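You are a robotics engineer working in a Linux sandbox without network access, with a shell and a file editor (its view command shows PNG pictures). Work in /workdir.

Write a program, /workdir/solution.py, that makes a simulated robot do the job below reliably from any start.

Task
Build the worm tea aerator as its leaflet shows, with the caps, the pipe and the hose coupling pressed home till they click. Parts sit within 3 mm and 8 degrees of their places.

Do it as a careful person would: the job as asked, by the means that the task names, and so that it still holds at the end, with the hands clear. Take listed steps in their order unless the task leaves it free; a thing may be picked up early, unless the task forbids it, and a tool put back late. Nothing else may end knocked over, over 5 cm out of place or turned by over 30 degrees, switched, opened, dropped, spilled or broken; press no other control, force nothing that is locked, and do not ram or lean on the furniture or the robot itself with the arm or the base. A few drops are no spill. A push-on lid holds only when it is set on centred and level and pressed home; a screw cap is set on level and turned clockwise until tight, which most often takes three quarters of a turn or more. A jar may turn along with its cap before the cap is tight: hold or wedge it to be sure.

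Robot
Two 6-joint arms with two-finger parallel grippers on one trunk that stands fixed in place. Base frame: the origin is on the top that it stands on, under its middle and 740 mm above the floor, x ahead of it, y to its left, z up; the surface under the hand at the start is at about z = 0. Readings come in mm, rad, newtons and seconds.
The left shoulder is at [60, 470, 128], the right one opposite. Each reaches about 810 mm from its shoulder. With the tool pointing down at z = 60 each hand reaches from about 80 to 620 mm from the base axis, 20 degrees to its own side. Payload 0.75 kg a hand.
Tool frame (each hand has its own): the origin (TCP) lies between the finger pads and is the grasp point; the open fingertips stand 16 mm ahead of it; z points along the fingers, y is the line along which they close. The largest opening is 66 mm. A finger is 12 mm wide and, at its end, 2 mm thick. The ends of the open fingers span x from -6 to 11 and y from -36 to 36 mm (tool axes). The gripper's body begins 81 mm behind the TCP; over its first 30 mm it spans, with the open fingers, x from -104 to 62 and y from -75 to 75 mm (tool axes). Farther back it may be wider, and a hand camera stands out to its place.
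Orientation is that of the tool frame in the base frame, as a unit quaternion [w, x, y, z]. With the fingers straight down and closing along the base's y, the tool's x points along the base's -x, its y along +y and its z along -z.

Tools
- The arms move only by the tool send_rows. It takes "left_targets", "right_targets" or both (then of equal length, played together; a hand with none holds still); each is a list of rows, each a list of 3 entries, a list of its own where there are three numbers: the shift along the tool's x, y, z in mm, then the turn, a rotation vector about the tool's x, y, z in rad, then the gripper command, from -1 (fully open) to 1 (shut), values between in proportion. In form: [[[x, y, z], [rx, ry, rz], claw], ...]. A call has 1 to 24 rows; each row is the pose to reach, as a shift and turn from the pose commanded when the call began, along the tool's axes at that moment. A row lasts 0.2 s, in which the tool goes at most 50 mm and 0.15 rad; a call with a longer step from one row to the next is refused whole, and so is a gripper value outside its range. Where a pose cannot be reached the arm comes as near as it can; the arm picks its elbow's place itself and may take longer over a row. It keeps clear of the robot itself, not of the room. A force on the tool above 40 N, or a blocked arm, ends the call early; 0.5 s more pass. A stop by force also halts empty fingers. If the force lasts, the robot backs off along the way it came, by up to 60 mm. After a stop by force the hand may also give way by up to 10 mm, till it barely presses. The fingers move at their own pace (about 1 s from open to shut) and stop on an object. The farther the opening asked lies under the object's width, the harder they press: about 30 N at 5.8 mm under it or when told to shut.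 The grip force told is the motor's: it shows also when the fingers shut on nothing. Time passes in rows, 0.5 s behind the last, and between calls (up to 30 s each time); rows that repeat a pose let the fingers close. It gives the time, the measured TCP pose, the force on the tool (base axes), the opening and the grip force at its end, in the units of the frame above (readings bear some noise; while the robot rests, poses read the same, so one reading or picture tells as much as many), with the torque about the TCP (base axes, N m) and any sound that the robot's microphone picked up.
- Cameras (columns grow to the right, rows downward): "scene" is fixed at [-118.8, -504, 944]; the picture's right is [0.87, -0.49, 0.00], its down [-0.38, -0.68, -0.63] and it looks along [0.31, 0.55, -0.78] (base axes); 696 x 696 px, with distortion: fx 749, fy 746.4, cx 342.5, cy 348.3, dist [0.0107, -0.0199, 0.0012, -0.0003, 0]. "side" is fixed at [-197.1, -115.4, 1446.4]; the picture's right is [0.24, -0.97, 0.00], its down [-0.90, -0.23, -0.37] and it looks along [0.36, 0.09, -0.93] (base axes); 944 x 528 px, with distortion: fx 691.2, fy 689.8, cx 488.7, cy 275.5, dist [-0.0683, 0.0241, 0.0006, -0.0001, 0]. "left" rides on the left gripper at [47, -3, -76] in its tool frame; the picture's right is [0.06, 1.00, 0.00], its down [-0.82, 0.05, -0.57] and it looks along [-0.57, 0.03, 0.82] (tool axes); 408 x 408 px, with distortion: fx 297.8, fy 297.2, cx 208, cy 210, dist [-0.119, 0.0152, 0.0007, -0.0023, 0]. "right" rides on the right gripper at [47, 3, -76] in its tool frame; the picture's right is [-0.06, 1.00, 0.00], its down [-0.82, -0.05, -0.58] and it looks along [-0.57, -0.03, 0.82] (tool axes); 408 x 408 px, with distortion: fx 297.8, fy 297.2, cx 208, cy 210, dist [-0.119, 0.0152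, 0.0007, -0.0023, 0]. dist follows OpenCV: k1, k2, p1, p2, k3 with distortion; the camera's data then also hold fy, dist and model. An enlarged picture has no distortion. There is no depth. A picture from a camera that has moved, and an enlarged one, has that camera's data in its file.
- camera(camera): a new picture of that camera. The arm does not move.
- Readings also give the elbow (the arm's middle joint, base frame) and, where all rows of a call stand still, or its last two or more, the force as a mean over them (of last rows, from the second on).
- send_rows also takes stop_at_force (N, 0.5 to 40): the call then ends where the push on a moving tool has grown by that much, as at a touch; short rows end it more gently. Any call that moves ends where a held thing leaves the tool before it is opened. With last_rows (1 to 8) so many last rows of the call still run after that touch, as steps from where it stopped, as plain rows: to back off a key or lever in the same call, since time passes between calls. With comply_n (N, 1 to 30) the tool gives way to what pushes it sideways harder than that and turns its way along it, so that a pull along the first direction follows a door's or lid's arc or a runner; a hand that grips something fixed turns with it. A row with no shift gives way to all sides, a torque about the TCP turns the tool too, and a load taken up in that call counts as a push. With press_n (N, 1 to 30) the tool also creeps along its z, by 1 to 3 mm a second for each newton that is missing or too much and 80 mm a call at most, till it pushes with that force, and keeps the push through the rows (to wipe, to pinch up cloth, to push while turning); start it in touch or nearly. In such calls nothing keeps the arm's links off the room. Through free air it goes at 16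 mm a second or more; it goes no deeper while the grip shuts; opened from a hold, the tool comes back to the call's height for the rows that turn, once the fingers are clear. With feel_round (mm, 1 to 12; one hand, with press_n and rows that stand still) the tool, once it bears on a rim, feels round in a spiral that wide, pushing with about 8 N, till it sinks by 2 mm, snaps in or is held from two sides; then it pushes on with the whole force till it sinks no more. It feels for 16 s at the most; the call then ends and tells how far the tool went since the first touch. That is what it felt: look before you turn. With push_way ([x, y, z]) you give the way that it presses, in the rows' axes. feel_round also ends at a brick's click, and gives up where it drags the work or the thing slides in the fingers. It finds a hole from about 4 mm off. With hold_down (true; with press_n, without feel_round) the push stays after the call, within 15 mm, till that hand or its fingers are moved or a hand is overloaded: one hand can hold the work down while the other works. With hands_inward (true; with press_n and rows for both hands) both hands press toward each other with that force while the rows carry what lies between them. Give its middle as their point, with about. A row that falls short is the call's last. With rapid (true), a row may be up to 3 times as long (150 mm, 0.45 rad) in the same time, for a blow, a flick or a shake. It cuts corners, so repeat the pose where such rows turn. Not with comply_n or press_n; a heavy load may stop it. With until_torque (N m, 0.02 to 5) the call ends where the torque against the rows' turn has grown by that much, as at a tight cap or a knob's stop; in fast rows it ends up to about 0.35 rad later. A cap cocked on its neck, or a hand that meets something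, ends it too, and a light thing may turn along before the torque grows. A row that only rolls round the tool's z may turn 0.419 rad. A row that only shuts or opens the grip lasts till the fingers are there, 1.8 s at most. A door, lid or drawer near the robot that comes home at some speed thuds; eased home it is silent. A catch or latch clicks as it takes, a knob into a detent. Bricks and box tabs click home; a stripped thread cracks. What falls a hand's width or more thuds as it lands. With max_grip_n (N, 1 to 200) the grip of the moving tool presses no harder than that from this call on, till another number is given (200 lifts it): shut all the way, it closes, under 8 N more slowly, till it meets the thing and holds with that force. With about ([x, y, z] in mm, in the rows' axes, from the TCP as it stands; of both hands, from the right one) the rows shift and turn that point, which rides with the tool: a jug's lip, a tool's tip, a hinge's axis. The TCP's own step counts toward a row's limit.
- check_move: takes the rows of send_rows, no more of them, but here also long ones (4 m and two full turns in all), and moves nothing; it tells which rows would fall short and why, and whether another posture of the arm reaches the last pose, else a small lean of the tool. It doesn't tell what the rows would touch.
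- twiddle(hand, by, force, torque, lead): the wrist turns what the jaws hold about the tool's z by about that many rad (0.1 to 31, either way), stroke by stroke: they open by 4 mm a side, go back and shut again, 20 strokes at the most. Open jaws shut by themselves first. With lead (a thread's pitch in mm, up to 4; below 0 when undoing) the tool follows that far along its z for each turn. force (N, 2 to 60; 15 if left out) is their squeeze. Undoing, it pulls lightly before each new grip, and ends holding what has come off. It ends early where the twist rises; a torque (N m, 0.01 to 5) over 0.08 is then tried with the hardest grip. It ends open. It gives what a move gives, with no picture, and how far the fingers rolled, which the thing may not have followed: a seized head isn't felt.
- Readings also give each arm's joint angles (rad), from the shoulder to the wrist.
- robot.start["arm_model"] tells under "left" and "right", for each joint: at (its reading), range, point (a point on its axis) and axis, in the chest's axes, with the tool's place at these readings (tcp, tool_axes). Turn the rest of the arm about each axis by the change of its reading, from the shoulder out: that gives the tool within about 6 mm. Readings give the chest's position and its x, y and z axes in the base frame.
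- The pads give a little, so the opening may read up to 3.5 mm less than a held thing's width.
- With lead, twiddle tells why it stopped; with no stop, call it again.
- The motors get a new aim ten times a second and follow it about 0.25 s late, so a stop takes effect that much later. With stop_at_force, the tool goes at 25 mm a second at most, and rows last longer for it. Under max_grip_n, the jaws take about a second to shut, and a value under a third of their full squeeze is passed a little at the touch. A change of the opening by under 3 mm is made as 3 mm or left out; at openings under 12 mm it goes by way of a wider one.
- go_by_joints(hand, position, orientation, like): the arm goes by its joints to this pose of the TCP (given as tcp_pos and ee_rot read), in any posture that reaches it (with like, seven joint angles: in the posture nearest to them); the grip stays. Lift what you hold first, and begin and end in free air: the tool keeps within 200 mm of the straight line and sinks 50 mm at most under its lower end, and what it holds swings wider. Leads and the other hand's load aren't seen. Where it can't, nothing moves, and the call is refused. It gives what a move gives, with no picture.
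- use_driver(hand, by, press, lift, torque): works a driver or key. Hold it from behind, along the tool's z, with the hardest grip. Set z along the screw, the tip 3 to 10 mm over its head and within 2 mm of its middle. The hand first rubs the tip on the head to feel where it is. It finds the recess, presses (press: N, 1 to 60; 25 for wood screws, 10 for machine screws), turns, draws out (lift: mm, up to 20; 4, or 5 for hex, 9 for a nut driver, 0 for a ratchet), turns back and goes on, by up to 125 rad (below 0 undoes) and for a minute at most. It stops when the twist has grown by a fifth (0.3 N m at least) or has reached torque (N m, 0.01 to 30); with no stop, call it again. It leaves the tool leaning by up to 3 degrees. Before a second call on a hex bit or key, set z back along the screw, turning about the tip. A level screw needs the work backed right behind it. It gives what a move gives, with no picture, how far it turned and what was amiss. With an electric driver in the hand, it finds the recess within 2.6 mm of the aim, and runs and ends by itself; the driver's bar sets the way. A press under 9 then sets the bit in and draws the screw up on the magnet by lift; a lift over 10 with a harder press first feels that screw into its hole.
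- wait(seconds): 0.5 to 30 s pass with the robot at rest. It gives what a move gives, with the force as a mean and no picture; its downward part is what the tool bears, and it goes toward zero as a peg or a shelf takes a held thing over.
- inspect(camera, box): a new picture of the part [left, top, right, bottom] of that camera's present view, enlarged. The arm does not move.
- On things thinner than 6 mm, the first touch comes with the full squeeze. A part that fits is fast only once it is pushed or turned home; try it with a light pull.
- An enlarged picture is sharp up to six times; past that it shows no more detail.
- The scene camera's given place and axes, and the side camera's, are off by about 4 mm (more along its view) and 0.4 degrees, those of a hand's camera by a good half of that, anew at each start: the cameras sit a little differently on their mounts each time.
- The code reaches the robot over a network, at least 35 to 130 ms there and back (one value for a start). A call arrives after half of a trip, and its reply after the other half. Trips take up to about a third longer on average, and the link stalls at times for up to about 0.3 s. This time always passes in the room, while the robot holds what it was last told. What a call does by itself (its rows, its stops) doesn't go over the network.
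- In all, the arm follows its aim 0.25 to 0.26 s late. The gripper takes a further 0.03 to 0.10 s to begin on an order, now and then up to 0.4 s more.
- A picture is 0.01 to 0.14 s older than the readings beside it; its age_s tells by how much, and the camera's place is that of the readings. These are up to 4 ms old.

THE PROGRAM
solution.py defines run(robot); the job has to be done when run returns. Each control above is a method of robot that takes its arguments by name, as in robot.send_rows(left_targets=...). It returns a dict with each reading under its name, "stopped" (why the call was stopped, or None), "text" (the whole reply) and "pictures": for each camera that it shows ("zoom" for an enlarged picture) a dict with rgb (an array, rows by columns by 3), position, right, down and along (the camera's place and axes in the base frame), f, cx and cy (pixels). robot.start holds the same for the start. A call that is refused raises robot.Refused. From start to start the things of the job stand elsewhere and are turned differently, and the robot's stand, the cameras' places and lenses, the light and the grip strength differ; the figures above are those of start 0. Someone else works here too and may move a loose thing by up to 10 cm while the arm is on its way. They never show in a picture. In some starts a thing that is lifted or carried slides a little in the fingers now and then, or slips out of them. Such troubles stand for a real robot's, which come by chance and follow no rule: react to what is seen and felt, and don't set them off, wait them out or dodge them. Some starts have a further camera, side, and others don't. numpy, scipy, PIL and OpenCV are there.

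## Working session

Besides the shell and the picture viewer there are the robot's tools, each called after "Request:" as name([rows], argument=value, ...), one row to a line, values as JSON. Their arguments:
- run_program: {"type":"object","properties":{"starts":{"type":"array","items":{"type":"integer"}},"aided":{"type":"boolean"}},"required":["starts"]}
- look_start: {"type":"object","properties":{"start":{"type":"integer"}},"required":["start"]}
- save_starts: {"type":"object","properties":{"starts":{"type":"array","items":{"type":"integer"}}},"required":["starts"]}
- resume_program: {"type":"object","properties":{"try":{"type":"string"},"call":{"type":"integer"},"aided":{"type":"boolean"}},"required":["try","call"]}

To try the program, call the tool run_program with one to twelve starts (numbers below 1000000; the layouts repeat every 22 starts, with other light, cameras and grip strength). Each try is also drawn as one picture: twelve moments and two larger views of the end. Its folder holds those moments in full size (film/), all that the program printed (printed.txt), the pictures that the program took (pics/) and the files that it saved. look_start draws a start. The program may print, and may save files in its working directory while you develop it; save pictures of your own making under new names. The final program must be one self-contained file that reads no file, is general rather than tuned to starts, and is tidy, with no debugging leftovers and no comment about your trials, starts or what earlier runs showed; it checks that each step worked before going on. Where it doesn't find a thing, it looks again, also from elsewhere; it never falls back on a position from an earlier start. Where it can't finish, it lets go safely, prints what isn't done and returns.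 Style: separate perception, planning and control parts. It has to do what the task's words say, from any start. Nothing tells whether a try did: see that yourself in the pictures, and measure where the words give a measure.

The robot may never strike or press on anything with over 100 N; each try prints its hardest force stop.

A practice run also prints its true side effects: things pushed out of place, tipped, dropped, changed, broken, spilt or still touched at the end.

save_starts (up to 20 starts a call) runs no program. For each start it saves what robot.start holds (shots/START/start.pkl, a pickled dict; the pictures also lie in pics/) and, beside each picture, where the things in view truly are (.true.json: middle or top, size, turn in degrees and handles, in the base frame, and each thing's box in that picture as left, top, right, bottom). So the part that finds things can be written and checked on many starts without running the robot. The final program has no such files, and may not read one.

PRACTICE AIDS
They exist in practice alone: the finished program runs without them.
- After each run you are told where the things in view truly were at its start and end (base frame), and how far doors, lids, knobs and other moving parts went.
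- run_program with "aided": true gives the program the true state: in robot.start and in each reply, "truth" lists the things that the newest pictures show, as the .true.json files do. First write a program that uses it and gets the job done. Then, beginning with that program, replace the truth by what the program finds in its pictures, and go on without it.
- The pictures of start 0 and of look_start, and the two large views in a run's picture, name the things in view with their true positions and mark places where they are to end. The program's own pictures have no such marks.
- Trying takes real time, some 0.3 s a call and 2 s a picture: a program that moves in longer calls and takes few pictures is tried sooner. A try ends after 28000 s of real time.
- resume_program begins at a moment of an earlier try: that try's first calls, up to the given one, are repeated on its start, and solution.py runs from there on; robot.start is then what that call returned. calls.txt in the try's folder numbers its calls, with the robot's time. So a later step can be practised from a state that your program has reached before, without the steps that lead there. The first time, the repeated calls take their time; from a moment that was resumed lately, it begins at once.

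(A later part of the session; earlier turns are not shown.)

Request:
run_program(starts=[86,108,130,43,65,90,91,92,94,96,99,100])

```text
start 86: the program ran to its end; ended at 945 s after 575 calls; force stops 0; side effects: none; picture: runs/038_start86/film.png
truly, at the start (base frame, mm): rubber gasket middle [462.0, 105.0, 6.0], turned 98.0 degrees; air stone middle [460.0, 396.0, 23.0], turned 169.0 degrees; rubber gasket middle [448.0, 240.0, 6.0], turned -151.0 degrees; air stone middle [365.0, 254.0, 32.0], turned 1.0 degrees; rubber gasket middle [342.0, 206.0, 15.0], turned 0.0 degrees; air stone middle [302.0, 405.0, 23.0], turned -47.0 degrees; rubber gasket middle [357.0, 366.0, 13.0], turned 67.0 degrees; air stone middle [394.0, 96.0, 23.0], turned 16.0 degrees; spacer collar middle [267.0, -217.0, 16.0], turned -156.0 degrees; mesh basket middle [348.0, -240.0, 49.0], turned 2.0 degrees; basket lid middle [311.0, -341.0, 19.0], turned -112.0 degrees; stone cap middle [199.0, 205.0, 9.0], turned 153.0 degrees; stone cap middle [203.0, 390.0, 9.0], turned -73.0 degrees; stone cap middle [199.0, 295.0, 12.0], turned -76.0 degrees; stone cap middle [277.0, 257.0, 18.0], turned 140.0 degrees; air pipe middle [371.0, -419.0, 92.0], turned -88.0 degrees
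truly, at the end (base frame, mm): rubber gasket middle [275.0, -90.0, 33.0], turned 40.0 degrees; air stone middle [275.0, -90.0, 62.0], turned 80.0 degrees; rubber gasket middle [375.0, 10.0, 33.0], turned -176.0 degrees; air stone middle [275.0, 10.0, 62.0], turned -74.0 degrees; rubber gasket middle [275.0, 10.0, 33.0], turned -80.0 degrees; air stone middle [375.0, 10.0, 62.0], turned -88.0 degrees; rubber gasket middle [375.0, -90.0, 33.0], turned -79.0 degrees; air stone middle [375.0, -90.0, 62.0], turned 6.0 degrees; spacer collar middle [325.0, -40.0, 56.0], turned -168.0 degrees; mesh basket middle [325.0, -41.0, 107.0], turned -23.0 degrees; basket lid middle [325.0, -41.0, 157.0], turned -80.0 degrees; stone cap middle [275.0, -90.0, 93.0], turned 101.0 degrees; stone cap middle [375.0, 10.0, 93.0], turned 126.0 degrees; stone cap middle [275.0, 10.0, 93.0], turned 75.0 degrees; stone cap middle [375.0, -90.0, 93.0], turned 79.0 degrees; air pipe middle [325.0, -40.0, 110.0], turned -43.0 degrees
The aerator is built.

start 108: the program ran to its end; ended at 4068 s after 20022 calls; force stops 0; side effects: none; picture: runs/038_start108/film.png
truly, at the start (base frame, mm): rubber gasket middle [462.0, 105.0, 6.0], turned 98.0 degrees; air stone middle [459.0, 396.0, 23.0], turned 169.0 degrees; rubber gasket middle [448.0, 240.0, 6.0], turned -151.0 degrees; air stone middle [365.0, 254.0, 32.0], turned 1.0 degrees; rubber gasket middle [342.0, 206.0, 15.0], turned 0.0 degrees; air stone middle [301.0, 405.0, 23.0], turned -47.0 degrees; rubber gasket middle [356.0, 366.0, 13.0], turned 67.0 degrees; air stone middle [394.0, 96.0, 23.0], turned 16.0 degrees; spacer collar middle [267.0, -217.0, 16.0], turned -156.0 degrees; mesh basket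 middle [348.0, -240.0, 49.0], turned 2.0 degrees; basket lid middle [312.0, -341.0, 19.0], turned -111.0 degrees; stone cap middle [198.0, 205.0, 9.0], turned 153.0 degrees; stone cap middle [202.0, 390.0, 9.0], turned -73.0 degrees; stone cap middle [198.0, 295.0, 12.0], turned -76.0 degrees; stone cap middle [277.0, 257.0, 18.0], turned 140.0 degrees; air pipe middle [371.0, -419.0, 92.0], turned -88.0 degrees
truly, at the end (base frame, mm): rubber gasket middle [275.0, -89.0, 33.0], turned 41.0 degrees; air stone middle [275.0, -89.0, 62.0], turned 78.0 degrees; rubber gasket middle [375.0, 10.0, 33.0], turned -176.0 degrees; air stone middle [276.0, 10.0, 62.0], turned -74.0 degrees; rubber gasket middle [276.0, 10.0, 33.0], turned -81.0 degrees; air stone middle [375.0, 9.0, 62.0], turned -88.0 degrees; rubber gasket middle [375.0, -91.0, 33.0], turned -76.0 degrees; air stone middle [375.0, -90.0, 62.0], turned 6.0 degrees; spacer collar middle [325.0, -41.0, 56.0], turned -170.0 degrees; mesh basket middle [325.0, -41.0, 107.0], turned -23.0 degrees; basket lid middle [325.0, -41.0, 157.0], turned -80.0 degrees; stone cap middle [275.0, -90.0, 93.0], turned 101.0 degrees; stone cap middle [375.0, 10.0, 93.0], turned 141.0 degrees; stone cap middle [275.0, 10.0, 93.0], turned 68.0 degrees; stone cap middle [375.0, -90.0, 93.0], turned 81.0 degrees; air pipe middle [325.0, -40.0, 110.0], turned -39.0 degrees
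Stopped: no coupling can be taken.
Not in place or not clicked home: coupling.

start 130: the program ran to its end; ended at 941 s after 578 calls; force stops 0; side effects: none; picture: runs/038_start130/film.png
truly, at the start (base frame, mm): rubber gasket middle [462.0, 105.0, 6.0], turned 98.0 degrees; air stone middle [460.0, 396.0, 23.0], turned 169.0 degrees; rubber gasket middle [448.0, 240.0, 6.0], turned -151.0 degrees; air stone middle [365.0, 254.0, 32.0], turned 1.0 degrees; rubber gasket middle [342.0, 206.0, 15.0], turned 0.0 degrees; air stone middle [302.0, 405.0, 23.0], turned -47.0 degrees; rubber gasket middle [357.0, 366.0, 13.0], turned 67.0 degrees; air stone middle [394.0, 96.0, 23.0], turned 16.0 degrees; spacer collar middle [267.0, -217.0, 16.0], turned -156.0 degrees; mesh basket middle [348.0, -240.0, 49.0], turned 2.0 degrees; basket lid middle [311.0, -341.0, 19.0], turned -112.0 degrees; stone cap middle [199.0, 205.0, 9.0], turned 153.0 degrees; stone cap middle [203.0, 390.0, 9.0], turned -73.0 degrees; stone cap middle [199.0, 295.0, 12.0], turned -76.0 degrees; stone cap middle [277.0, 257.0, 18.0], turned 140.0 degrees; air pipe middle [371.0, -419.0, 92.0], turned -88.0 degrees
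truly, at the end (base frame, mm): rubber gasket middle [274.0, -90.0, 33.0], turned 40.0 degrees; air stone middle [275.0, -89.0, 62.0], turned 80.0 degrees; rubber gasket middle [375.0, 11.0, 33.0], turned -176.0 degrees; air stone middle [275.0, 10.0, 62.0], turned -74.0 degrees; rubber gasket middle [275.0, 11.0, 33.0], turned -81.0 degrees; air stone middle [375.0, 10.0, 62.0], turned -88.0 degrees; rubber gasket middle [375.0, -90.0, 33.0], turned -79.0 degrees; air stone middle [375.0, -90.0, 62.0], turned 7.0 degrees; spacer collar middle [325.0, -41.0, 56.0], turned -170.0 degrees; mesh basket middle [325.0, -41.0, 107.0], turned -22.0 degrees; basket lid middle [325.0, -40.0, 157.0], turned -80.0 degrees; stone cap middle [275.0, -90.0, 93.0], turned 101.0 degrees; stone cap middle [375.0, 10.0, 93.0], turned 126.0 degrees; stone cap middle [275.0, 10.0, 93.0], turned 101.0 degrees; stone cap middle [375.0, -90.0, 93.0], turned 79.0 degrees; air pipe middle [325.0, -40.0, 110.0], turned -39.0 degrees
The aerator is built.

start 43: the program ran to its end; ended at 892 s after 601 calls; force stops 0; side effects: none; picture: runs/038_start43/film.png
truly, at the start (base frame, mm): rubber gasket middle [322.0, 228.0, 15.0], turned 115.0 degrees; air stone middle [291.0, 145.0, 23.0], turned 171.0 degrees; rubber gasket middle [454.0, 164.0, 6.0], turned -86.0 degrees; air stone middle [380.0, 321.0, 32.0], turned -90.0 degrees; rubber gasket middle [456.0, 372.0, 6.0], turned 26.0 degrees; air stone middle [455.0, 443.0, 23.0], turned -85.0 degrees; rubber gasket middle [345.0, 452.0, 6.0], turned 11.0 degrees; air stone middle [455.0, 299.0, 23.0], turned -67.0 degrees; spacer collar middle [199.0, -359.0, 11.0], turned -134.0 degrees; mesh basket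 middle [440.0, -257.0, 46.0], turned 78.0 degrees; basket lid middle [243.0, -257.0, 19.0], turned -119.0 degrees; stone cap middle [200.0, 340.0, 9.0], turned -54.0 degrees; stone cap middle [241.0, 441.0, 9.0], turned -165.0 degrees; stone cap middle [198.0, 202.0, 9.0], turned -56.0 degrees; stone cap middle [256.0, 301.0, 18.0], turned -36.0 degrees; air pipe middle [380.0, -349.0, 92.0], turned -92.0 degrees
truly, at the end (base frame, mm): rubber gasket middle [375.0, 60.0, 33.0], turned 119.0 degrees; air stone middle [275.0, 60.0, 62.0], turned 164.0 degrees; rubber gasket middle [375.0, -40.0, 33.0], turned -106.0 degrees; air stone middle [275.0, -39.0, 62.0], turned -133.0 degrees; rubber gasket middle [275.0, -40.0, 33.0], turned -26.0 degrees; air stone middle [375.0, 60.0, 62.0], turned -147.0 degrees; rubber gasket middle [275.0, 61.0, 33.0], turned -47.0 degrees; air stone middle [375.0, -40.0, 62.0], turned -83.0 degrees; spacer collar middle [324.0, 10.0, 56.0], turned 129.0 degrees; mesh basket middle [325.0, 10.0, 107.0], turned 124.0 degrees; basket lid middle [325.0, 10.0, 157.0], turned -64.0 degrees; stone cap middle [375.0, 60.0, 93.0], turned -75.0 degrees; stone cap middle [275.0, 60.0, 93.0], turned 174.0 degrees; stone cap middle [375.0, -40.0, 93.0], turned -96.0 degrees; stone cap middle [275.0, -40.0, 93.0], turned -62.0 degrees; air pipe middle [325.0, 10.0, 110.0], turned -52.0 degrees
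The aerator is built.

start 65: the program ran to its end; ended at 863 s after 596 calls; force stops 0; side effects: none; picture: runs/038_start65/film.png
truly, at the start (base frame, mm): rubber gasket middle [322.0, 228.0, 15.0], turned 115.0 degrees; air stone middle [291.0, 145.0, 23.0], turned 171.0 degrees; rubber gasket middle [454.0, 164.0, 6.0], turned -86.0 degrees; air stone middle [380.0, 321.0, 32.0], turned -90.0 degrees; rubber gasket middle [456.0, 372.0, 6.0], turned 26.0 degrees; air stone middle [456.0, 443.0, 23.0], turned -85.0 degrees; rubber gasket middle [345.0, 451.0, 6.0], turned 11.0 degrees; air stone middle [456.0, 299.0, 23.0], turned -68.0 degrees; spacer collar middle [199.0, -360.0, 11.0], turned -134.0 degrees; mesh basket middle [440.0, -257.0, 46.0], turned 78.0 degrees; basket lid middle [243.0, -258.0, 19.0], turned -119.0 degrees; stone cap middle [200.0, 340.0, 9.0], turned -54.0 degrees; stone cap middle [242.0, 441.0, 9.0], turned -165.0 degrees; stone cap middle [198.0, 201.0, 9.0], turned -56.0 degrees; stone cap middle [256.0, 301.0, 18.0], turned -36.0 degrees; air pipe middle [380.0, -350.0, 92.0], turned -92.0 degrees
truly, at the end (base frame, mm): rubber gasket middle [375.0, 59.0, 33.0], turned 119.0 degrees; air stone middle [275.0, 59.0, 62.0], turned 164.0 degrees; rubber gasket middle [375.0, -41.0, 33.0], turned -105.0 degrees; air stone middle [275.0, -40.0, 62.0], turned -138.0 degrees; rubber gasket middle [275.0, -40.0, 33.0], turned -25.0 degrees; air stone middle [375.0, 59.0, 62.0], turned -160.0 degrees; rubber gasket middle [275.0, 59.0, 33.0], turned -47.0 degrees; air stone middle [375.0, -40.0, 62.0], turned -87.0 degrees; spacer collar middle [325.0, 9.0, 56.0], turned 129.0 degrees; mesh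 basket middle [325.0, 10.0, 107.0], turned 124.0 degrees; basket lid middle [325.0, 9.0, 157.0], turned -64.0 degrees; stone cap middle [375.0, 60.0, 93.0], turned -93.0 degrees; stone cap middle [275.0, 60.0, 93.0], turned 174.0 degrees; stone cap middle [375.0, -40.0, 93.0], turned -96.0 degrees; stone cap middle [275.0, -40.0, 93.0], turned -62.0 degrees; air pipe middle [325.0, 10.0, 110.0], turned -52.0 degrees
The aerator is built.

start 90: the program ran to its end; ended at 1040 s after 653 calls; force stops 0; side effects: none; picture: runs/038_start90/film.png
truly, at the start (base frame, mm): rubber gasket middle [454.0, 200.0, 6.0], turned 165.0 degrees; air stone middle [322.0, 315.0, 32.0], turned 117.0 degrees; rubber gasket middle [322.0, 397.0, 6.0], turned 145.0 degrees; air stone middle [350.0, 239.0, 32.0], turned -4.0 degrees; rubber gasket middle [321.0, 185.0, 15.0], turned 4.0 degrees; air stone middle [432.0, 379.0, 23.0], turned 29.0 degrees; rubber gasket middle [437.0, 112.0, 6.0], turned -24.0 degrees; air stone middle [403.0, 227.0, 32.0], turned -84.0 degrees; spacer collar middle [281.0, -287.0, 20.0], turned 21.0 degrees; mesh basket middle [346.0, -204.0, 49.0], turned -167.0 degrees; basket lid middle [209.0, -333.0, 16.0], turned 158.0 degrees; stone cap middle [274.0, 312.0, 18.0], turned -172.0 degrees; stone cap middle [225.0, 255.0, 18.0], turned 163.0 degrees; stone cap middle [269.0, 393.0, 9.0], turned -160.0 degrees; stone cap middle [171.0, 145.0, 9.0], turned -85.0 degrees; air pipe middle [382.0, -390.0, 92.0], turned -91.0 degrees
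truly, at the end (base frame, mm): rubber gasket middle [275.0, -90.0, 33.0], turned 115.0 degrees; air stone middle [275.0, 10.0, 62.0], turned 83.0 degrees; rubber gasket middle [375.0, 11.0, 33.0], turned 108.0 degrees; air stone middle [275.0, -90.0, 62.0], turned -5.0 degrees; rubber gasket middle [275.0, 10.0, 33.0], turned 27.0 degrees; air stone middle [375.0, 11.0, 62.0], turned -12.0 degrees; rubber gasket middle [376.0, -89.0, 33.0], turned -72.0 degrees; air stone middle [375.0, -89.0, 62.0], turned -18.0 degrees; spacer collar middle [325.0, -40.0, 56.0], turned -6.0 degrees; mesh basket middle [325.0, -39.0, 107.0], turned -106.0 degrees; basket lid middle [325.0, -40.0, 157.0], turned 68.0 degrees; stone cap middle [275.0, -90.0, 93.0], turned -160.0 degrees; stone cap middle [375.0, -89.0, 93.0], turned 109.0 degrees; stone cap middle [375.0, 11.0, 93.0], turned 164.0 degrees; stone cap middle [275.0, 10.0, 93.0], turned -66.0 degrees; air pipe middle [325.0, -40.0, 110.0], turned -47.0 degrees
The aerator is built.

start 91: the program ran to its end; ended at 1002 s after 790 calls; force stops 0; side effects: none; picture: runs/038_start91/film.png
truly, at the start (base frame, mm): rubber gasket middle [369.0, 358.0, 15.0], turned 17.0 degrees; air stone middle [326.0, 436.0, 23.0], turned 172.0 degrees; rubber gasket middle [340.0, 294.0, 15.0], turned -136.0 degrees; air stone middle [435.0, 237.0, 23.0], turned -128.0 degrees; rubber gasket middle [424.0, 427.0, 6.0], turned 163.0 degrees; air stone middle [450.0, 301.0, 23.0], turned -101.0 degrees; rubber gasket middle [427.0, 149.0, 6.0], turned -47.0 degrees; air stone middle [323.0, 142.0, 15.0], turned 174.0 degrees; spacer collar middle [272.0, -168.0, 17.0], turned 154.0 degrees; mesh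 basket middle [376.0, -262.0, 49.0], turned 171.0 degrees; basket lid middle [215.0, -333.0, 16.0], turned 59.0 degrees; stone cap middle [211.0, 424.0, 9.0], turned 97.0 degrees; stone cap middle [203.0, 144.0, 9.0], turned 179.0 degrees; stone cap middle [296.0, 141.0, 9.0], turned -28.0 degrees; stone cap middle [197.0, 348.0, 9.0], turned -144.0 degrees; air pipe middle [404.0, -335.0, 92.0], turned -70.0 degrees
truly, at the end (base frame, mm): rubber gasket middle [275.0, 60.0, 33.0], turned 36.0 degrees; air stone middle [374.0, 60.0, 62.0], turned -158.0 degrees; rubber gasket middle [275.0, -40.0, 33.0], turned -172.0 degrees; air stone middle [375.0, -40.0, 62.0], turned -150.0 degrees; rubber gasket middle [375.0, 60.0, 33.0], turned 102.0 degrees; air stone middle [275.0, -41.0, 62.0], turned -144.0 degrees; rubber gasket middle [375.0, -40.0, 33.0], turned 175.0 degrees; air stone middle [275.0, 60.0, 62.0], turned 104.0 degrees; spacer collar middle [325.0, 11.0, 56.0], turned 122.0 degrees; mesh basket middle [325.0, 10.0, 107.0], turned -116.0 degrees; basket lid middle [324.0, 10.0, 157.0], turned -49.0 degrees; stone cap middle [375.0, 60.0, 93.0], turned -73.0 degrees; stone cap middle [375.0, -40.0, 93.0], turned 156.0 degrees; stone cap middle [275.0, 60.0, 93.0], turned 99.0 degrees; stone cap middle [275.0, -40.0, 93.0], turned -50.0 degrees; air pipe middle [325.0, 10.0, 110.0], turned -30.0 degrees
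The aerator is built.

start 92: the program ran to its end; ended at 887 s after 522 calls; force stops 0; side effects: none; picture: runs/038_start92/film.png
truly, at the start (base frame, mm): rubber gasket middle [393.0, 440.0, 6.0], turned 49.0 degrees; air stone middle [309.0, 439.0, 23.0], turned -33.0 degrees; rubber gasket middle [344.0, 301.0, 15.0], turned -172.0 degrees; air stone middle [407.0, 299.0, 23.0], turned -71.0 degrees; rubber gasket middle [326.0, 164.0, 13.0], turned 138.0 degrees; air stone middle [397.0, 145.0, 23.0], turned 102.0 degrees; rubber gasket middle [268.0, 361.0, 15.0], turned 131.0 degrees; air stone middle [343.0, 235.0, 32.0], turned -131.0 degrees; spacer collar middle [268.0, -330.0, 20.0], turned 42.0 degrees; mesh basket middle [352.0, -198.0, 49.0], turned -87.0 degrees; basket lid middle [154.0, -276.0, 16.0], turned 35.0 degrees; stone cap middle [155.0, 301.0, 13.0], turned 179.0 degrees; stone cap middle [145.0, 205.0, 9.0], turned -179.0 degrees; stone cap middle [209.0, 229.0, 18.0], turned -13.0 degrees; stone cap middle [216.0, 341.0, 18.0], turned -41.0 degrees; air pipe middle [317.0, -358.0, 92.0], turned -99.0 degrees
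truly, at the end (base frame, mm): rubber gasket middle [326.0, 60.0, 33.0], turned -16.0 degrees; air stone middle [226.0, 60.0, 62.0], turned -94.0 degrees; rubber gasket middle [225.0, -40.0, 33.0], turned 147.0 degrees; air stone middle [326.0, 60.0, 62.0], turned -102.0 degrees; rubber gasket middle [325.0, -40.0, 33.0], turned 146.0 degrees; air stone middle [325.0, -39.0, 62.0], turned 83.0 degrees; rubber gasket middle [225.0, 60.0, 33.0], turned 104.0 degrees; air stone middle [225.0, -40.0, 62.0], turned -164.0 degrees; spacer collar middle [275.0, 10.0, 56.0], turned 117.0 degrees; mesh basket middle [275.0, 10.0, 107.0], turned -19.0 degrees; basket lid middle [275.0, 10.0, 157.0], turned -40.0 degrees; stone cap middle [225.0, 60.0, 93.0], turned -9.0 degrees; stone cap middle [225.0, -40.0, 93.0], turned 61.0 degrees; stone cap middle [325.0, -40.0, 93.0], turned 28.0 degrees; stone cap middle [325.0, 60.0, 93.0], turned 3.0 degrees; air pipe middle [275.0, 10.0, 110.0], turned -59.0 degrees
The aerator is built.

start 94: the program ran to its end; ended at 1029 s after 609 calls; force stops 0; side effects: none; picture: runs/038_start94/film.png
truly, at the start (base frame, mm): rubber gasket middle [453.0, 247.0, 6.0], turned 87.0 degrees; air stone middle [357.0, 191.0, 32.0], turned -162.0 degrees; rubber gasket middle [431.0, 308.0, 10.0], turned -82.0 degrees; air stone middle [342.0, 400.0, 23.0], turned -80.0 degrees; rubber gasket middle [305.0, 97.0, 6.0], turned 118.0 degrees; air stone middle [450.0, 101.0, 23.0], turned 168.0 degrees; rubber gasket middle [374.0, 104.0, 10.0], turned 94.0 degrees; air stone middle [309.0, 242.0, 32.0], turned 8.0 degrees; spacer collar middle [284.0, -273.0, 20.0], turned -53.0 degrees; mesh basket middle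 [389.0, -221.0, 49.0], turned 51.0 degrees; basket lid middle [201.0, -327.0, 17.0], turned -10.0 degrees; stone cap middle [199.0, 232.0, 9.0], turned 119.0 degrees; stone cap middle [202.0, 346.0, 9.0], turned -34.0 degrees; stone cap middle [252.0, 402.0, 9.0], turned -119.0 degrees; stone cap middle [196.0, 132.0, 9.0], turned 129.0 degrees; air pipe middle [384.0, -402.0, 92.0], turned -80.0 degrees
truly, at the end (base frame, mm): rubber gasket middle [275.0, 11.0, 33.0], turned 52.0 degrees; air stone middle [375.0, 10.0, 62.0], turned -131.0 degrees; rubber gasket middle [275.0, -90.0, 33.0], turned -137.0 degrees; air stone middle [275.0, 10.0, 62.0], turned -131.0 degrees; rubber gasket middle [376.0, 11.0, 33.0], turned 77.0 degrees; air stone middle [375.0, -90.0, 62.0], turned 121.0 degrees; rubber gasket middle [375.0, -90.0, 33.0], turned 109.0 degrees; air stone middle [275.0, -89.0, 62.0], turned 10.0 degrees; spacer collar middle [325.0, -39.0, 56.0], turned 12.0 degrees; mesh basket middle [325.0, -40.0, 107.0], turned 117.0 degrees; basket lid middle [325.0, -39.0, 157.0], turned -130.0 degrees; stone cap middle [275.0, -90.0, 93.0], turned 65.0 degrees; stone cap middle [375.0, 10.0, 93.0], turned 89.0 degrees; stone cap middle [275.0, 10.0, 93.0], turned -107.0 degrees; stone cap middle [375.0, -90.0, 93.0], turned 147.0 degrees; air pipe middle [325.0, -40.0, 110.0], turned -35.0 degrees
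The aerator is built.

start 96: the program ran to its end; ended at 1108 s after 728 calls; force stops 0; side effects: none; picture: runs/038_start96/film.png
truly, at the start (base frame, mm): rubber gasket middle [355.0, 327.0, 15.0], turned 106.0 degrees; air stone middle [445.0, 278.0, 14.0], turned -94.0 degrees; rubber gasket middle [385.0, 393.0, 6.0], turned -15.0 degrees; air stone middle [455.0, 150.0, 14.0], turned -93.0 degrees; rubber gasket middle [421.0, 249.0, 13.0], turned 114.0 degrees; air stone middle [307.0, 303.0, 32.0], turned -93.0 degrees; rubber gasket middle [290.0, 196.0, 15.0], turned 98.0 degrees; air stone middle [447.0, 95.0, 23.0], turned 117.0 degrees; spacer collar middle [381.0, -452.0, 11.0], turned -4.0 degrees; mesh basket middle [351.0, -183.0, 49.0], turned 86.0 degrees; basket lid middle [240.0, -193.0, 19.0], turned 62.0 degrees; stone cap middle [224.0, 317.0, 18.0], turned 45.0 degrees; stone cap middle [263.0, 128.0, 18.0], turned 131.0 degrees; stone cap middle [176.0, 211.0, 9.0], turned -173.0 degrees; stone cap middle [198.0, 90.0, 9.0], turned 154.0 degrees; air pipe middle [385.0, -363.0, 92.0], turned -87.0 degrees
truly, at the end (base frame, mm): rubber gasket middle [275.0, -90.0, 33.0], turned 17.0 degrees; air stone middle [275.0, 10.0, 62.0], turned 47.0 degrees; rubber gasket middle [375.0, 9.0, 33.0], turned -58.0 degrees; air stone middle [375.0, 10.0, 62.0], turned 49.0 degrees; rubber gasket middle [275.0, 10.0, 33.0], turned 8.0 degrees; air stone middle [275.0, -90.0, 62.0], turned -98.0 degrees; rubber gasket middle [375.0, -91.0, 33.0], turned 44.0 degrees; air stone middle [375.0, -91.0, 62.0], turned 131.0 degrees; spacer collar middle [325.0, -41.0, 56.0], turned 129.0 degrees; mesh basket middle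 [325.0, -40.0, 107.0], turned 55.0 degrees; basket lid middle [325.0, -40.0, 157.0], turned 20.0 degrees; stone cap middle [375.0, 10.0, 93.0], turned 2.0 degrees; stone cap middle [275.0, -90.0, 93.0], turned 119.0 degrees; stone cap middle [275.0, 10.0, 93.0], turned 5.0 degrees; stone cap middle [375.0, -90.0, 93.0], turned 128.0 degrees; air pipe middle [325.0, -40.0, 110.0], turned -47.0 degrees
The aerator is built.

start 99: the program ran to its end; ended at 926 s after 478 calls; force stops 0; side effects: none; picture: runs/038_start99/film.png
truly, at the start (base frame, mm): rubber gasket middle [416.0, 292.0, 15.0], turned 139.0 degrees; air stone middle [488.0, 261.0, 23.0], turned -176.0 degrees; rubber gasket middle [425.0, 365.0, 13.0], turned 143.0 degrees; air stone middle [505.0, 188.0, 15.0], turned 87.0 degrees; rubber gasket middle [347.0, 283.0, 15.0], turned 94.0 degrees; air stone middle [509.0, 339.0, 23.0], turned -95.0 degrees; rubber gasket middle [364.0, 115.0, 13.0], turned -136.0 degrees; air stone middle [362.0, 395.0, 23.0], turned -3.0 degrees; spacer collar middle [264.0, -226.0, 16.0], turned 35.0 degrees; mesh basket middle [488.0, -184.0, 45.0], turned -140.0 degrees; basket lid middle [256.0, -348.0, 16.0], turned 167.0 degrees; stone cap middle [247.0, 165.0, 9.0], turned 125.0 degrees; stone cap middle [255.0, 102.0, 9.0], turned -12.0 degrees; stone cap middle [279.0, 380.0, 9.0], turned 20.0 degrees; stone cap middle [309.0, 192.0, 18.0], turned -175.0 degrees; air pipe middle [426.0, -394.0, 92.0], turned -93.0 degrees
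truly, at the end (base frame, mm): rubber gasket middle [425.0, 10.0, 33.0], turned 143.0 degrees; air stone middle [425.0, -90.0, 62.0], turned 49.0 degrees; rubber gasket middle [324.0, -90.0, 33.0], turned -19.0 degrees; air stone middle [326.0, 10.0, 62.0], turned -132.0 degrees; rubber gasket middle [325.0, 10.0, 33.0], turned 68.0 degrees; air stone middle [325.0, -90.0, 62.0], turned -99.0 degrees; rubber gasket middle [425.0, -90.0, 33.0], turned -178.0 degrees; air stone middle [425.0, 10.0, 62.0], turned 5.0 degrees; spacer collar middle [375.0, -40.0, 56.0], turned -86.0 degrees; mesh basket middle [375.0, -40.0, 107.0], turned -125.0 degrees; basket lid middle [375.0, -39.0, 157.0], turned 75.0 degrees; stone cap middle [325.0, -90.0, 93.0], turned 74.0 degrees; stone cap middle [425.0, -90.0, 93.0], turned -36.0 degrees; stone cap middle [325.0, 10.0, 93.0], turned 13.0 degrees; stone cap middle [425.0, 10.0, 93.0], turned -132.0 degrees; air pipe middle [375.0, -40.0, 110.0], turned -51.0 degrees
The aerator is built.

start 100: the program ran to its end; ended at 895 s after 470 calls; force stops 0; side effects: none; picture: runs/038_start100/film.png
truly, at the start (base frame, mm): rubber gasket middle [451.0, 310.0, 15.0], turned -124.0 degrees; air stone middle [394.0, 380.0, 23.0], turned -180.0 degrees; rubber gasket middle [475.0, 392.0, 6.0], turned -48.0 degrees; air stone middle [333.0, 393.0, 23.0], turned -171.0 degrees; rubber gasket middle [499.0, 238.0, 6.0], turned -165.0 degrees; air stone middle [349.0, 230.0, 32.0], turned 12.0 degrees; rubber gasket middle [371.0, 112.0, 12.0], turned -104.0 degrees; air stone middle [505.0, 177.0, 23.0], turned 66.0 degrees; spacer collar middle [249.0, -390.0, 11.0], turned -6.0 degrees; mesh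 basket middle [421.0, -213.0, 49.0], turned 139.0 degrees; basket lid middle [245.0, -204.0, 15.0], turned 155.0 degrees; stone cap middle [273.0, 270.0, 18.0], turned -180.0 degrees; stone cap middle [246.0, 324.0, 9.0], turned 94.0 degrees; stone cap middle [427.0, 91.0, 9.0], turned -76.0 degrees; stone cap middle [318.0, 301.0, 18.0], turned 130.0 degrees; air pipe middle [425.0, -395.0, 92.0], turned -90.0 degrees
truly, at the end (base frame, mm): rubber gasket middle [425.0, 9.0, 33.0], turned -125.0 degrees; air stone middle [426.0, 9.0, 62.0], turned 114.0 degrees; rubber gasket middle [325.0, 9.0, 33.0], turned -98.0 degrees; air stone middle [325.0, 9.0, 62.0], turned 145.0 degrees; rubber gasket middle [325.0, -89.0, 33.0], turned -158.0 degrees; air stone middle [325.0, -89.0, 62.0], turned 33.0 degrees; rubber gasket middle [425.0, -90.0, 33.0], turned -75.0 degrees; air stone middle [425.0, -90.0, 62.0], turned -2.0 degrees; spacer collar middle [375.0, -40.0, 56.0], turned -112.0 degrees; mesh basket middle [375.0, -40.0, 107.0], turned 112.0 degrees; basket lid middle [375.0, -40.0, 157.0], turned 75.0 degrees; stone cap middle [425.0, 10.0, 93.0], turned 127.0 degrees; stone cap middle [325.0, 10.0, 93.0], turned 57.0 degrees; stone cap middle [425.0, -90.0, 93.0], turned -27.0 degrees; stone cap middle [325.0, -90.0, 93.0], turned 144.0 degrees; air pipe middle [375.0, -40.0, 110.0], turned -48.0 degrees
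The aerator is built.
```

```bash
cd /workdir; for s in 86 130; do grep -v check_move runs/038_start$s/trace.txt | sed -n '/done lid/,$p' | cut -c1-150 | head -14; done; echo; grep -v check_move runs/038_start108/trace.txt | sed -n '/done lid/,$p' | cut -c1-150 | head -24;  sed -n '/done lid/,$p' runs/038_start108/trace.txt | grep check_move | head -150 | sed 's/.*check_move//' | cut -c1-100 | uniq -c | head -40
```

```text
 880.0 c444 v118 done lid False -0.01
 880.0 c444 v118 take coupling [ 202.08 -396.3    14.77] [ 0.76 -0.64  0.1 ] right lean 38.00 cost 1.29 
 896.0 c450 v120    follow 0.78 0.79 0.78 125 [ 2.13 -0.57 -1.5 ]
 896.0 c450 v120    near look [ 2.13 -0.57  0.49] 4.21 lean 45.00
 902.0 c453 v120    grasp miss [-0.24 -0.86 -0.2 ]
 902.0 c453 v120    grasp miss [-0.24 -0.86 -0.2 ]
 903.0 c454 v120    gap 25.10 squeeze 31.40
 906.9 c455 v120    seating lean 45.38 drop 0.00 q [ 1.02  0.04  1.83  0.    0.48 -0.  ] cost 0.33
 913.6 c458 v121    held 0.79 117 [ 0.43  0.49 -0.99 -0.22 -4.    0.19]
 913.6 c458 v121    base 0.78 148 [ 0.07 -0.96  0.51 -0.18  0.07 -0.  ]
 913.6 c458 v121    over seat [-2.35  1.52 20.16]
 917.6 c461 v122    held 0.78 119 [ 0.06  0.05 -0.06 -0.04 -0.1   0.04]
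 917.6 c461 v122    base 0.82 166 [-0.19  0.06  0.62 -0.14  0.06 -0.  ]
 917.6 c461 v122    over seat [ 0.06 -0.56  7.88]
 879.9 c451 v118 done lid False 0.04
 879.9 c451 v118 take coupling [ 201.99 -395.32   16.19] [ 0.77 -0.63  0.08] right lean 45.00 cost 1.68 
 895.0 c457 v120    follow 0.79 0.81 0.79 124 [ 1.4   0.69 -1.07]
 895.0 c457 v120    near look [1.4  0.69 0.39] 0.46 lean 45.00
 899.3 c459 v120    grasp miss [ 2.15 -0.57  0.1 ]
 900.9 c460 v120    grasp miss [1.01 0.87 0.54]
 901.9 c461 v120    gap 25.10 squeeze 28.80
 905.3 c462 v120    seating lean 45.14 drop 0.00 q [ 1.01  0.04  1.83  0.01  0.49 -0.  ] cost 0.33
 912.0 c465 v121    held 0.75 122 [-1.21  0.19 -1.29  0.2  -3.96 -0.18]
 912.0 c465 v121    base 0.78 133 [ 0.12 -0.11 -0.3  -0.04  0.15 -0.01]
 912.0 c465 v121    over seat [-0.5   0.73 20.58]
 916.0 c468 v122    held 0.75 123 [ 0.09 -0.01 -0.17 -0.08 -0.28  0.07]
 916.0 c468 v122    base 0.81 154 [ 0.13  0.22 -0.32 -0.08  0.14  0.  ]
 916.0 c468 v122    over seat [ 0.98 -0.82  7.5 ]

 874.6 c443 v119 done lid False -0.05
 874.6 c443 v119 take coupling [ 202.06 -395.48   15.19] [ 0.77 -0.63  0.08] right lean 45.00 cost 1.72 
 890.4 c449 v121    follow 0.78 0.79 0.78 120 [ 0.2   0.16 -0.88]
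 890.4 c449 v121    near look [ 0.2   0.16 -0.01] 4.20 lean 45.00
 895.3 c451 v121    grasp miss [ 1.01 -0.34  0.27]
 895.3 c451 v121    grasp miss [ 1.01 -0.34  0.27]
 896.5 c452 v121    gap 25.20 squeeze 28.80
 899.0 c453 v121    [right send_rows] stopped in row 8 (right hand): the held thing left the tool; the commanded pose is now the measured one
 899.0 c453 v121 TROUBLE Slip stopped in row 8 (right hand): the held thing left the tool; the commanded pose is now the measured one
 908.5 c458 v122    searched [(192, -421, 11)]
 908.5 c458 v122 take coupling [ 192.39 -421.     11.47] [ 0.79 -0.62  0.  ] NO PLAN staging
 925.9 c460 v123 take coupling [ 191.64 -421.19   11.92] [ 0.8  -0.61  0.01] NO PLAN staging
 949.3 c462 v124 take coupling [ 191.64 -420.69   12.91] [ 0.79 -0.61  0.  ] NO PLAN staging
 974.7 c464 v125 take coupling [ 191.46 -420.72   12.74] [ 0.79 -0.61  0.  ] NO PLAN staging
1001.0 c466 v126 take coupling [ 191.58 -420.64   12.52] [ 0.79 -0.61  0.  ] NO PLAN staging
1046.5 c472 v128    searched [(191, -418, 11)]
1046.5 c472 v128 take coupling [ 191.32 -418.14   11.08] [ 0.79 -0.61  0.01] NO PLAN staging
1074.4 c476 v129 TROUBLE Trouble no coupling can be taken
1074.4 c476 v129 take coupling [ 191.61 -422.67    9.54] [ 0.82 -0.57  0.09] NO PLAN staging
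1104.4 c478 v130 take coupling [ 191.4  -423.35    8.65] [ 0.81 -0.59  0.05] NO PLAN staging
1129.8 c480 v131 take coupling [ 191.67 -423.11    8.64] [ 0.81 -0.59  0.05] NO PLAN staging
1156.1 c482 v132 take coupling [ 191.35 -423.15    8.77] [ 0.81 -0.59  0.05] NO PLAN staging
1189.8 c486 v134    searched [(191, -421, 11)]
1189.8 c486 v134 take coupling [ 191.35 -421.21   11.23] [ 0.79 -0.61 -0.01] NO PLAN staging
      4  every row is in reach
      2  right hand would fall short: row 11 (row 11: the arm would meet the robot's body; short by 4.0 mm a
      1  right hand would fall short: row 11, 12 (row 11: the arm would meet the robot's body; short by 4.0 
      2  right hand would fall short: row 11 (row 11: the arm would meet the robot's body; short by 16.0 mm 
      1  right hand would fall short: row 11, 12 (row 11: the arm would meet the robot's body; short by 16.0
      3  every row is in reach
      2  right hand would fall short: row 11 (row 11: the arm would meet the robot's body; short by 7.0 mm a
      1  right hand would fall short: row 11, 12 (row 11: the arm would meet the robot's body; short by 7.0 
      2  right hand would fall short: row 11 (row 11: the arm would meet the robot's body; short by 35.0 mm 
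      1  right hand would fall short: row 11, 12 (row 11: the arm would meet the robot's body; short by 35.0
      2  right hand would fall short: row 11 (row 11: the arm would meet the robot's body; short by 28.0 mm 
      1  right hand would fall short: row 11, 12 (row 11: the arm would meet the robot's body; short by 28.0
      2  right hand would fall short: row 11 (row 11: the arm would meet the robot's body; short by 39.0 mm 
      1  right hand would fall short: row 11, 12 (row 11: the arm would meet the robot's body; short by 39.0
      1  right hand would fall short: row 10, 11, 12 (row 10: the arm would meet the robot's body; short by 
      1  right hand would fall short: row 10, 11 (row 10: the arm would meet the robot's body; short by 35.0
      1  right hand would fall short: row 10, 11, 12 (row 10: the arm would meet the robot's body; short by 
      2  right hand would fall short: row 11 (row 11: the arm would meet the robot's body; short by 39.0 mm 
      1  right hand would fall short: row 11, 12 (row 11: the arm would meet the robot's body; short by 39.0
      2  right hand would fall short: row 11 (row 11: the arm would meet the robot's body; short by 34.0 mm 
      1  right hand would fall short: row 11, 12 (row 11: the arm would meet the robot's body; short by 34.0
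      7  right hand would fall short: row 10, 11, 12 (row 10: the arm would meet the robot's body; short by 
      1  right hand would fall short: row 10, 11 (row 10: the arm would meet the robot's body; short by 31.0
      1  right hand would fall short: row 10, 11, 12 (row 10: the arm would meet the robot's body; short by 
      2  right hand would fall short: row 11 (row 11: the arm would meet the robot's body; short by 36.0 mm 
      1  right hand would fall short: row 11, 12 (row 11: the arm would meet the robot's body; short by 36.0
      2  right hand would fall short: row 11 (row 11: the arm would meet the robot's body; short by 27.0 mm 
      1  right hand would fall short: row 11, 12 (row 11: the arm would meet the robot's body; short by 27.0
      3  right hand would fall short: row 9, 10, 11, 12 (row 9: joint 6 at its end (1 is at the shoulder); s
      5  every row is in reach
      4  right hand would fall short: row 9, 10, 11, 12 (row 9: joint 6 at its end (1 is at the shoulder); s
      1  right hand would fall short: row 7, 8, 9, 10, 11, 12 (row 7: joint 6 at its end (1 is at the should
      1  every row is in reach
      1  right hand would fall short: row 6, 7, 8, 9, 10, 11, 12 (row 6: joint 6 at its end (1 is at the sho
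      7  every row is in reach
      4  right hand would fall short: row 9, 10, 11, 12 (row 9: joint 6 at its end (1 is at the shoulder); s
      3  right hand would fall short: row 11, 12 (row 11: the arm would meet the robot's body; short by 41.0
      2  right hand would fall short: row 11 (row 11: the arm would meet the robot's body; short by 35.0 mm 
      1  right hand would fall short: row 11, 12 (row 11: the arm would meet the robot's body; short by 35.0
      2  right hand would fall short: row 11 (row 11: the arm would meet the robot's body; short by 39.0 mm 
```

```bash
cd /workdir; sed -n 209,290p src/f_arm.py; cat src/o_trouble.py; grep -n "def tool_axes" -A6 src/a_geometry.py; grep -n "def posture" -A32 src/a_geometry.py; sed -n 450,462p runs/038_start108/calls.txt; python3 lg.py 038_start108 121 122 123
```

```text
    def pin(self):
        """Command the present pose outright, so that rows count from a known pose again."""
        goal = self.aim(self.q, np.zeros(6))
        x, y, z, w = Rotation.from_matrix(goal[:3, :3]).as_quat().tolist()
        self.call('go_by_joints', hand=self.side, position=goal[:3, 3].tolist(), orientation=[w, x, y, z],
                  like=self.joint_readings)
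        self.commanded = goal

    def rise(self, height):
        """Straight up from wherever a stop has left the hand."""
        self.send([shifted(self.commanded, UP * min(h, height)) for h in np.arange(8, height + 24, 8)])
        self.pin()

    def feel_down(self):
        """Straight down until the hand or its load touches something."""
        aims = [shifted(self.commanded, -UP * depth) for depth in np.linspace(0, self.tool[2, 3], 24)]
        with contextlib.suppress(Bump):
            self.call('send_rows', **self.targets(aims, self.claw), stop_at_force=8)
        self.commanded = self.read_tool

    def follow(self, path, pace=30.0, pause=0, free=True):
        """Pass through true joint angles at `pace` mm a row, then ease the motors into their dead band.

        In `free` air, what each joint then lacks is its lag in this posture, and is allowed for from then on."""
        aims, last, going = [], self.q, np.zeros(6)
        start = last  # DEV
        for q in path:
            step = difference(self.kinematics.tool(q), self.kinematics.tool(last))
            count = int(max(norm(step[:3]), np.abs(q - last).max() * 330, norm(step[3:]) * 280) / pace) + 1
            going = np.clip(going + (q - last) / (0.04 * DEG), -1, 1)
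            aims += [self.aim(last + (q - last) * min((k + 1) / count, 1), going) for k in range(count + pause)]
            last = q
        self.send(aims + aims[-1:] * (3 - pause) + [self.aim(last, going * 0.3)])
        trace_move(self, start, last, going, free)  # DEV
        if free:
            lack = np.clip(last - self.q, -0.5 * DEG, 0.5 * DEG)
            self.lag_trim += 0.4 * lack * np.array([going > 0.9, going < -0.9])
            self.lag_trim = np.clip(self.lag_trim, -0.8 * DEG, 0.8 * DEG)

    def straight(self, tool, spacing=12.0):
        """Joint angles along the straight way to a tool pose."""
        start = self.tool
        step = difference(tool, start)
        count = int(max(norm(step[:3]), 150 * norm(step[3:])) / spacing) + 1
        path = [self.q]
        for k in range(count):
            q = self.kinematics.posture(nudged(start, step * (k + 1) / count), margin=0.02, spare=1.0, bent=0.1)
            if q is None or np.abs(q - path[-1]).max() > 1.0:
                raise Trouble('the straight way leaves the reach')
            path.append(q)
        return path[1:]

    def line(self, tool, pace=13.0, free=True):
        self.follow(self.straight(tool, min(pace * 0.95, 12.0)), pace, free=free)

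    def settle(self, tool, point, tolerance, pace=13.0):
        """Bring a point that rides on the tool to its place: within `tolerance` sideways, thrice that in height."""
        for _ in range(5):
            miss = (carry(self.tool, point) - carry(tool, point)) / [1, 1, 3]
            if norm(miss) < tolerance and norm(difference(self.tool, tool)[3:]) < 0.015:
                return
            self.line(tool, pace)

    def yielding(self, q, point, force):
        """How far the joints give way when the tool's point pushes with a force."""
        tool, points, axes = self.kinematics.chain(q)
        return np.cross(axes, carry(tool, point) - points) @ force / 1000 / STIFFNESS

    def push(self, q, point, forces):
        """Press with one force after another, a row each, at the posture q."""
        self.send([self.aim(q + self.yielding(q, point, force), np.zeros(6)) for force in forces])

    def set_gap(self, gap):
        self.claw = claw_for(gap)
        self.send([self.commanded])
# ======================================================================================
# What may go wrong
# ======================================================================================


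class Trouble(Exception):
    """A step did not go as planned; the scene has to be looked at anew."""


class Bump(Trouble):
    """The hand has met something."""


class Slip(Trouble):
    """The part has left the fingers."""


class NoWay(Trouble):
    """There is no clear way to a pose."""


class Missing(Trouble):
    """A part is not at the place where it was."""

    def __init__(self, kind, place):
        super().__init__(f'the {kind.name} is not where it was')
        self.kind, self.place = kind, place


class Unseen(Trouble):
    """A search of the whole bench has not found a part."""


class Lost(Trouble):
    """The base is not where it was."""
113:def tool_axes(heading, lean):
114-    """Tool pointing down, then leaning its fingers out along the heading (camera side low)."""
115-    return turn_z(heading) @ turn_y(math.pi - lean)
116-
117-
118-TOOL_IN_HAND = turn_y(math.pi / 2)
119-
164:    def posture(self, tool, margin=0.06, spare=8.0, bent=0.25):
165-        """Joint angles for a tool pose, clear of the joints' ends, full stretch and a straight wrist; or None."""
166-        reach = tool[:3, 3] - tool[:3, 2] * self.hand - self.shoulder
167-        if not 60 < norm(reach) < self.upper + self.fore - spare:
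168-            return None
169-        waist = math.atan2(reach[1], reach[0])
170-        shoulder, elbow = self.shoulder_and_elbow(reach)
171-        m = turn_y(math.pi / 2 - shoulder - elbow) @ turn_z(-waist) @ tool[:3, :3] @ TOOL_IN_HAND.T
172-        pitch = math.acos(min(1.0, max(-1.0, m[0, 0])))
173-        q = np.array([waist, shoulder, elbow, math.atan2(m[1, 0], -m[2, 0]), pitch, math.atan2(m[0, 1], m[0, 2])])
174-        return q if pitch > bent and self.spare(q) > margin else None
175-
176-    def spare(self, q):
177-        """How far the joints are from their ends."""
178-        return min((q - self.limits[:, 0]).min(), (self.limits[:, 1] - q).min())
179-
180-    def raised(self, q, height):
181-        """The posture with the wrist higher up; the tool keeps its axes as far as the joints allow."""
182-        tool, points, _ = self.chain(q)
183-        reach = points[3] + UP * height - self.shoulder
184-        reach *= min(1.0, (self.upper + self.fore - 15) / norm(reach))
185-        same = self.posture(shifted(tool, self.shoulder + reach - points[3]))
186-        if same is not None and np.abs(same - q)[3:].max() < 1.0:
187-            return same
188-        return np.r_[q[0], self.shoulder_and_elbow(reach), q[3:]]
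450 729.3 s send_rows
451 730.5 s send_rows
452 731.7 s send_rows
453 734.0 s send_rows
454 735.0 s send_rows
455 738.0 s send_rows
456 740.2 s send_rows
457 740.4 s camera
458 745.3 s send_rows
459 745.5 s camera
460 749.0 s send_rows
461 749.1 s camera
462 751.1 s send_rows
```

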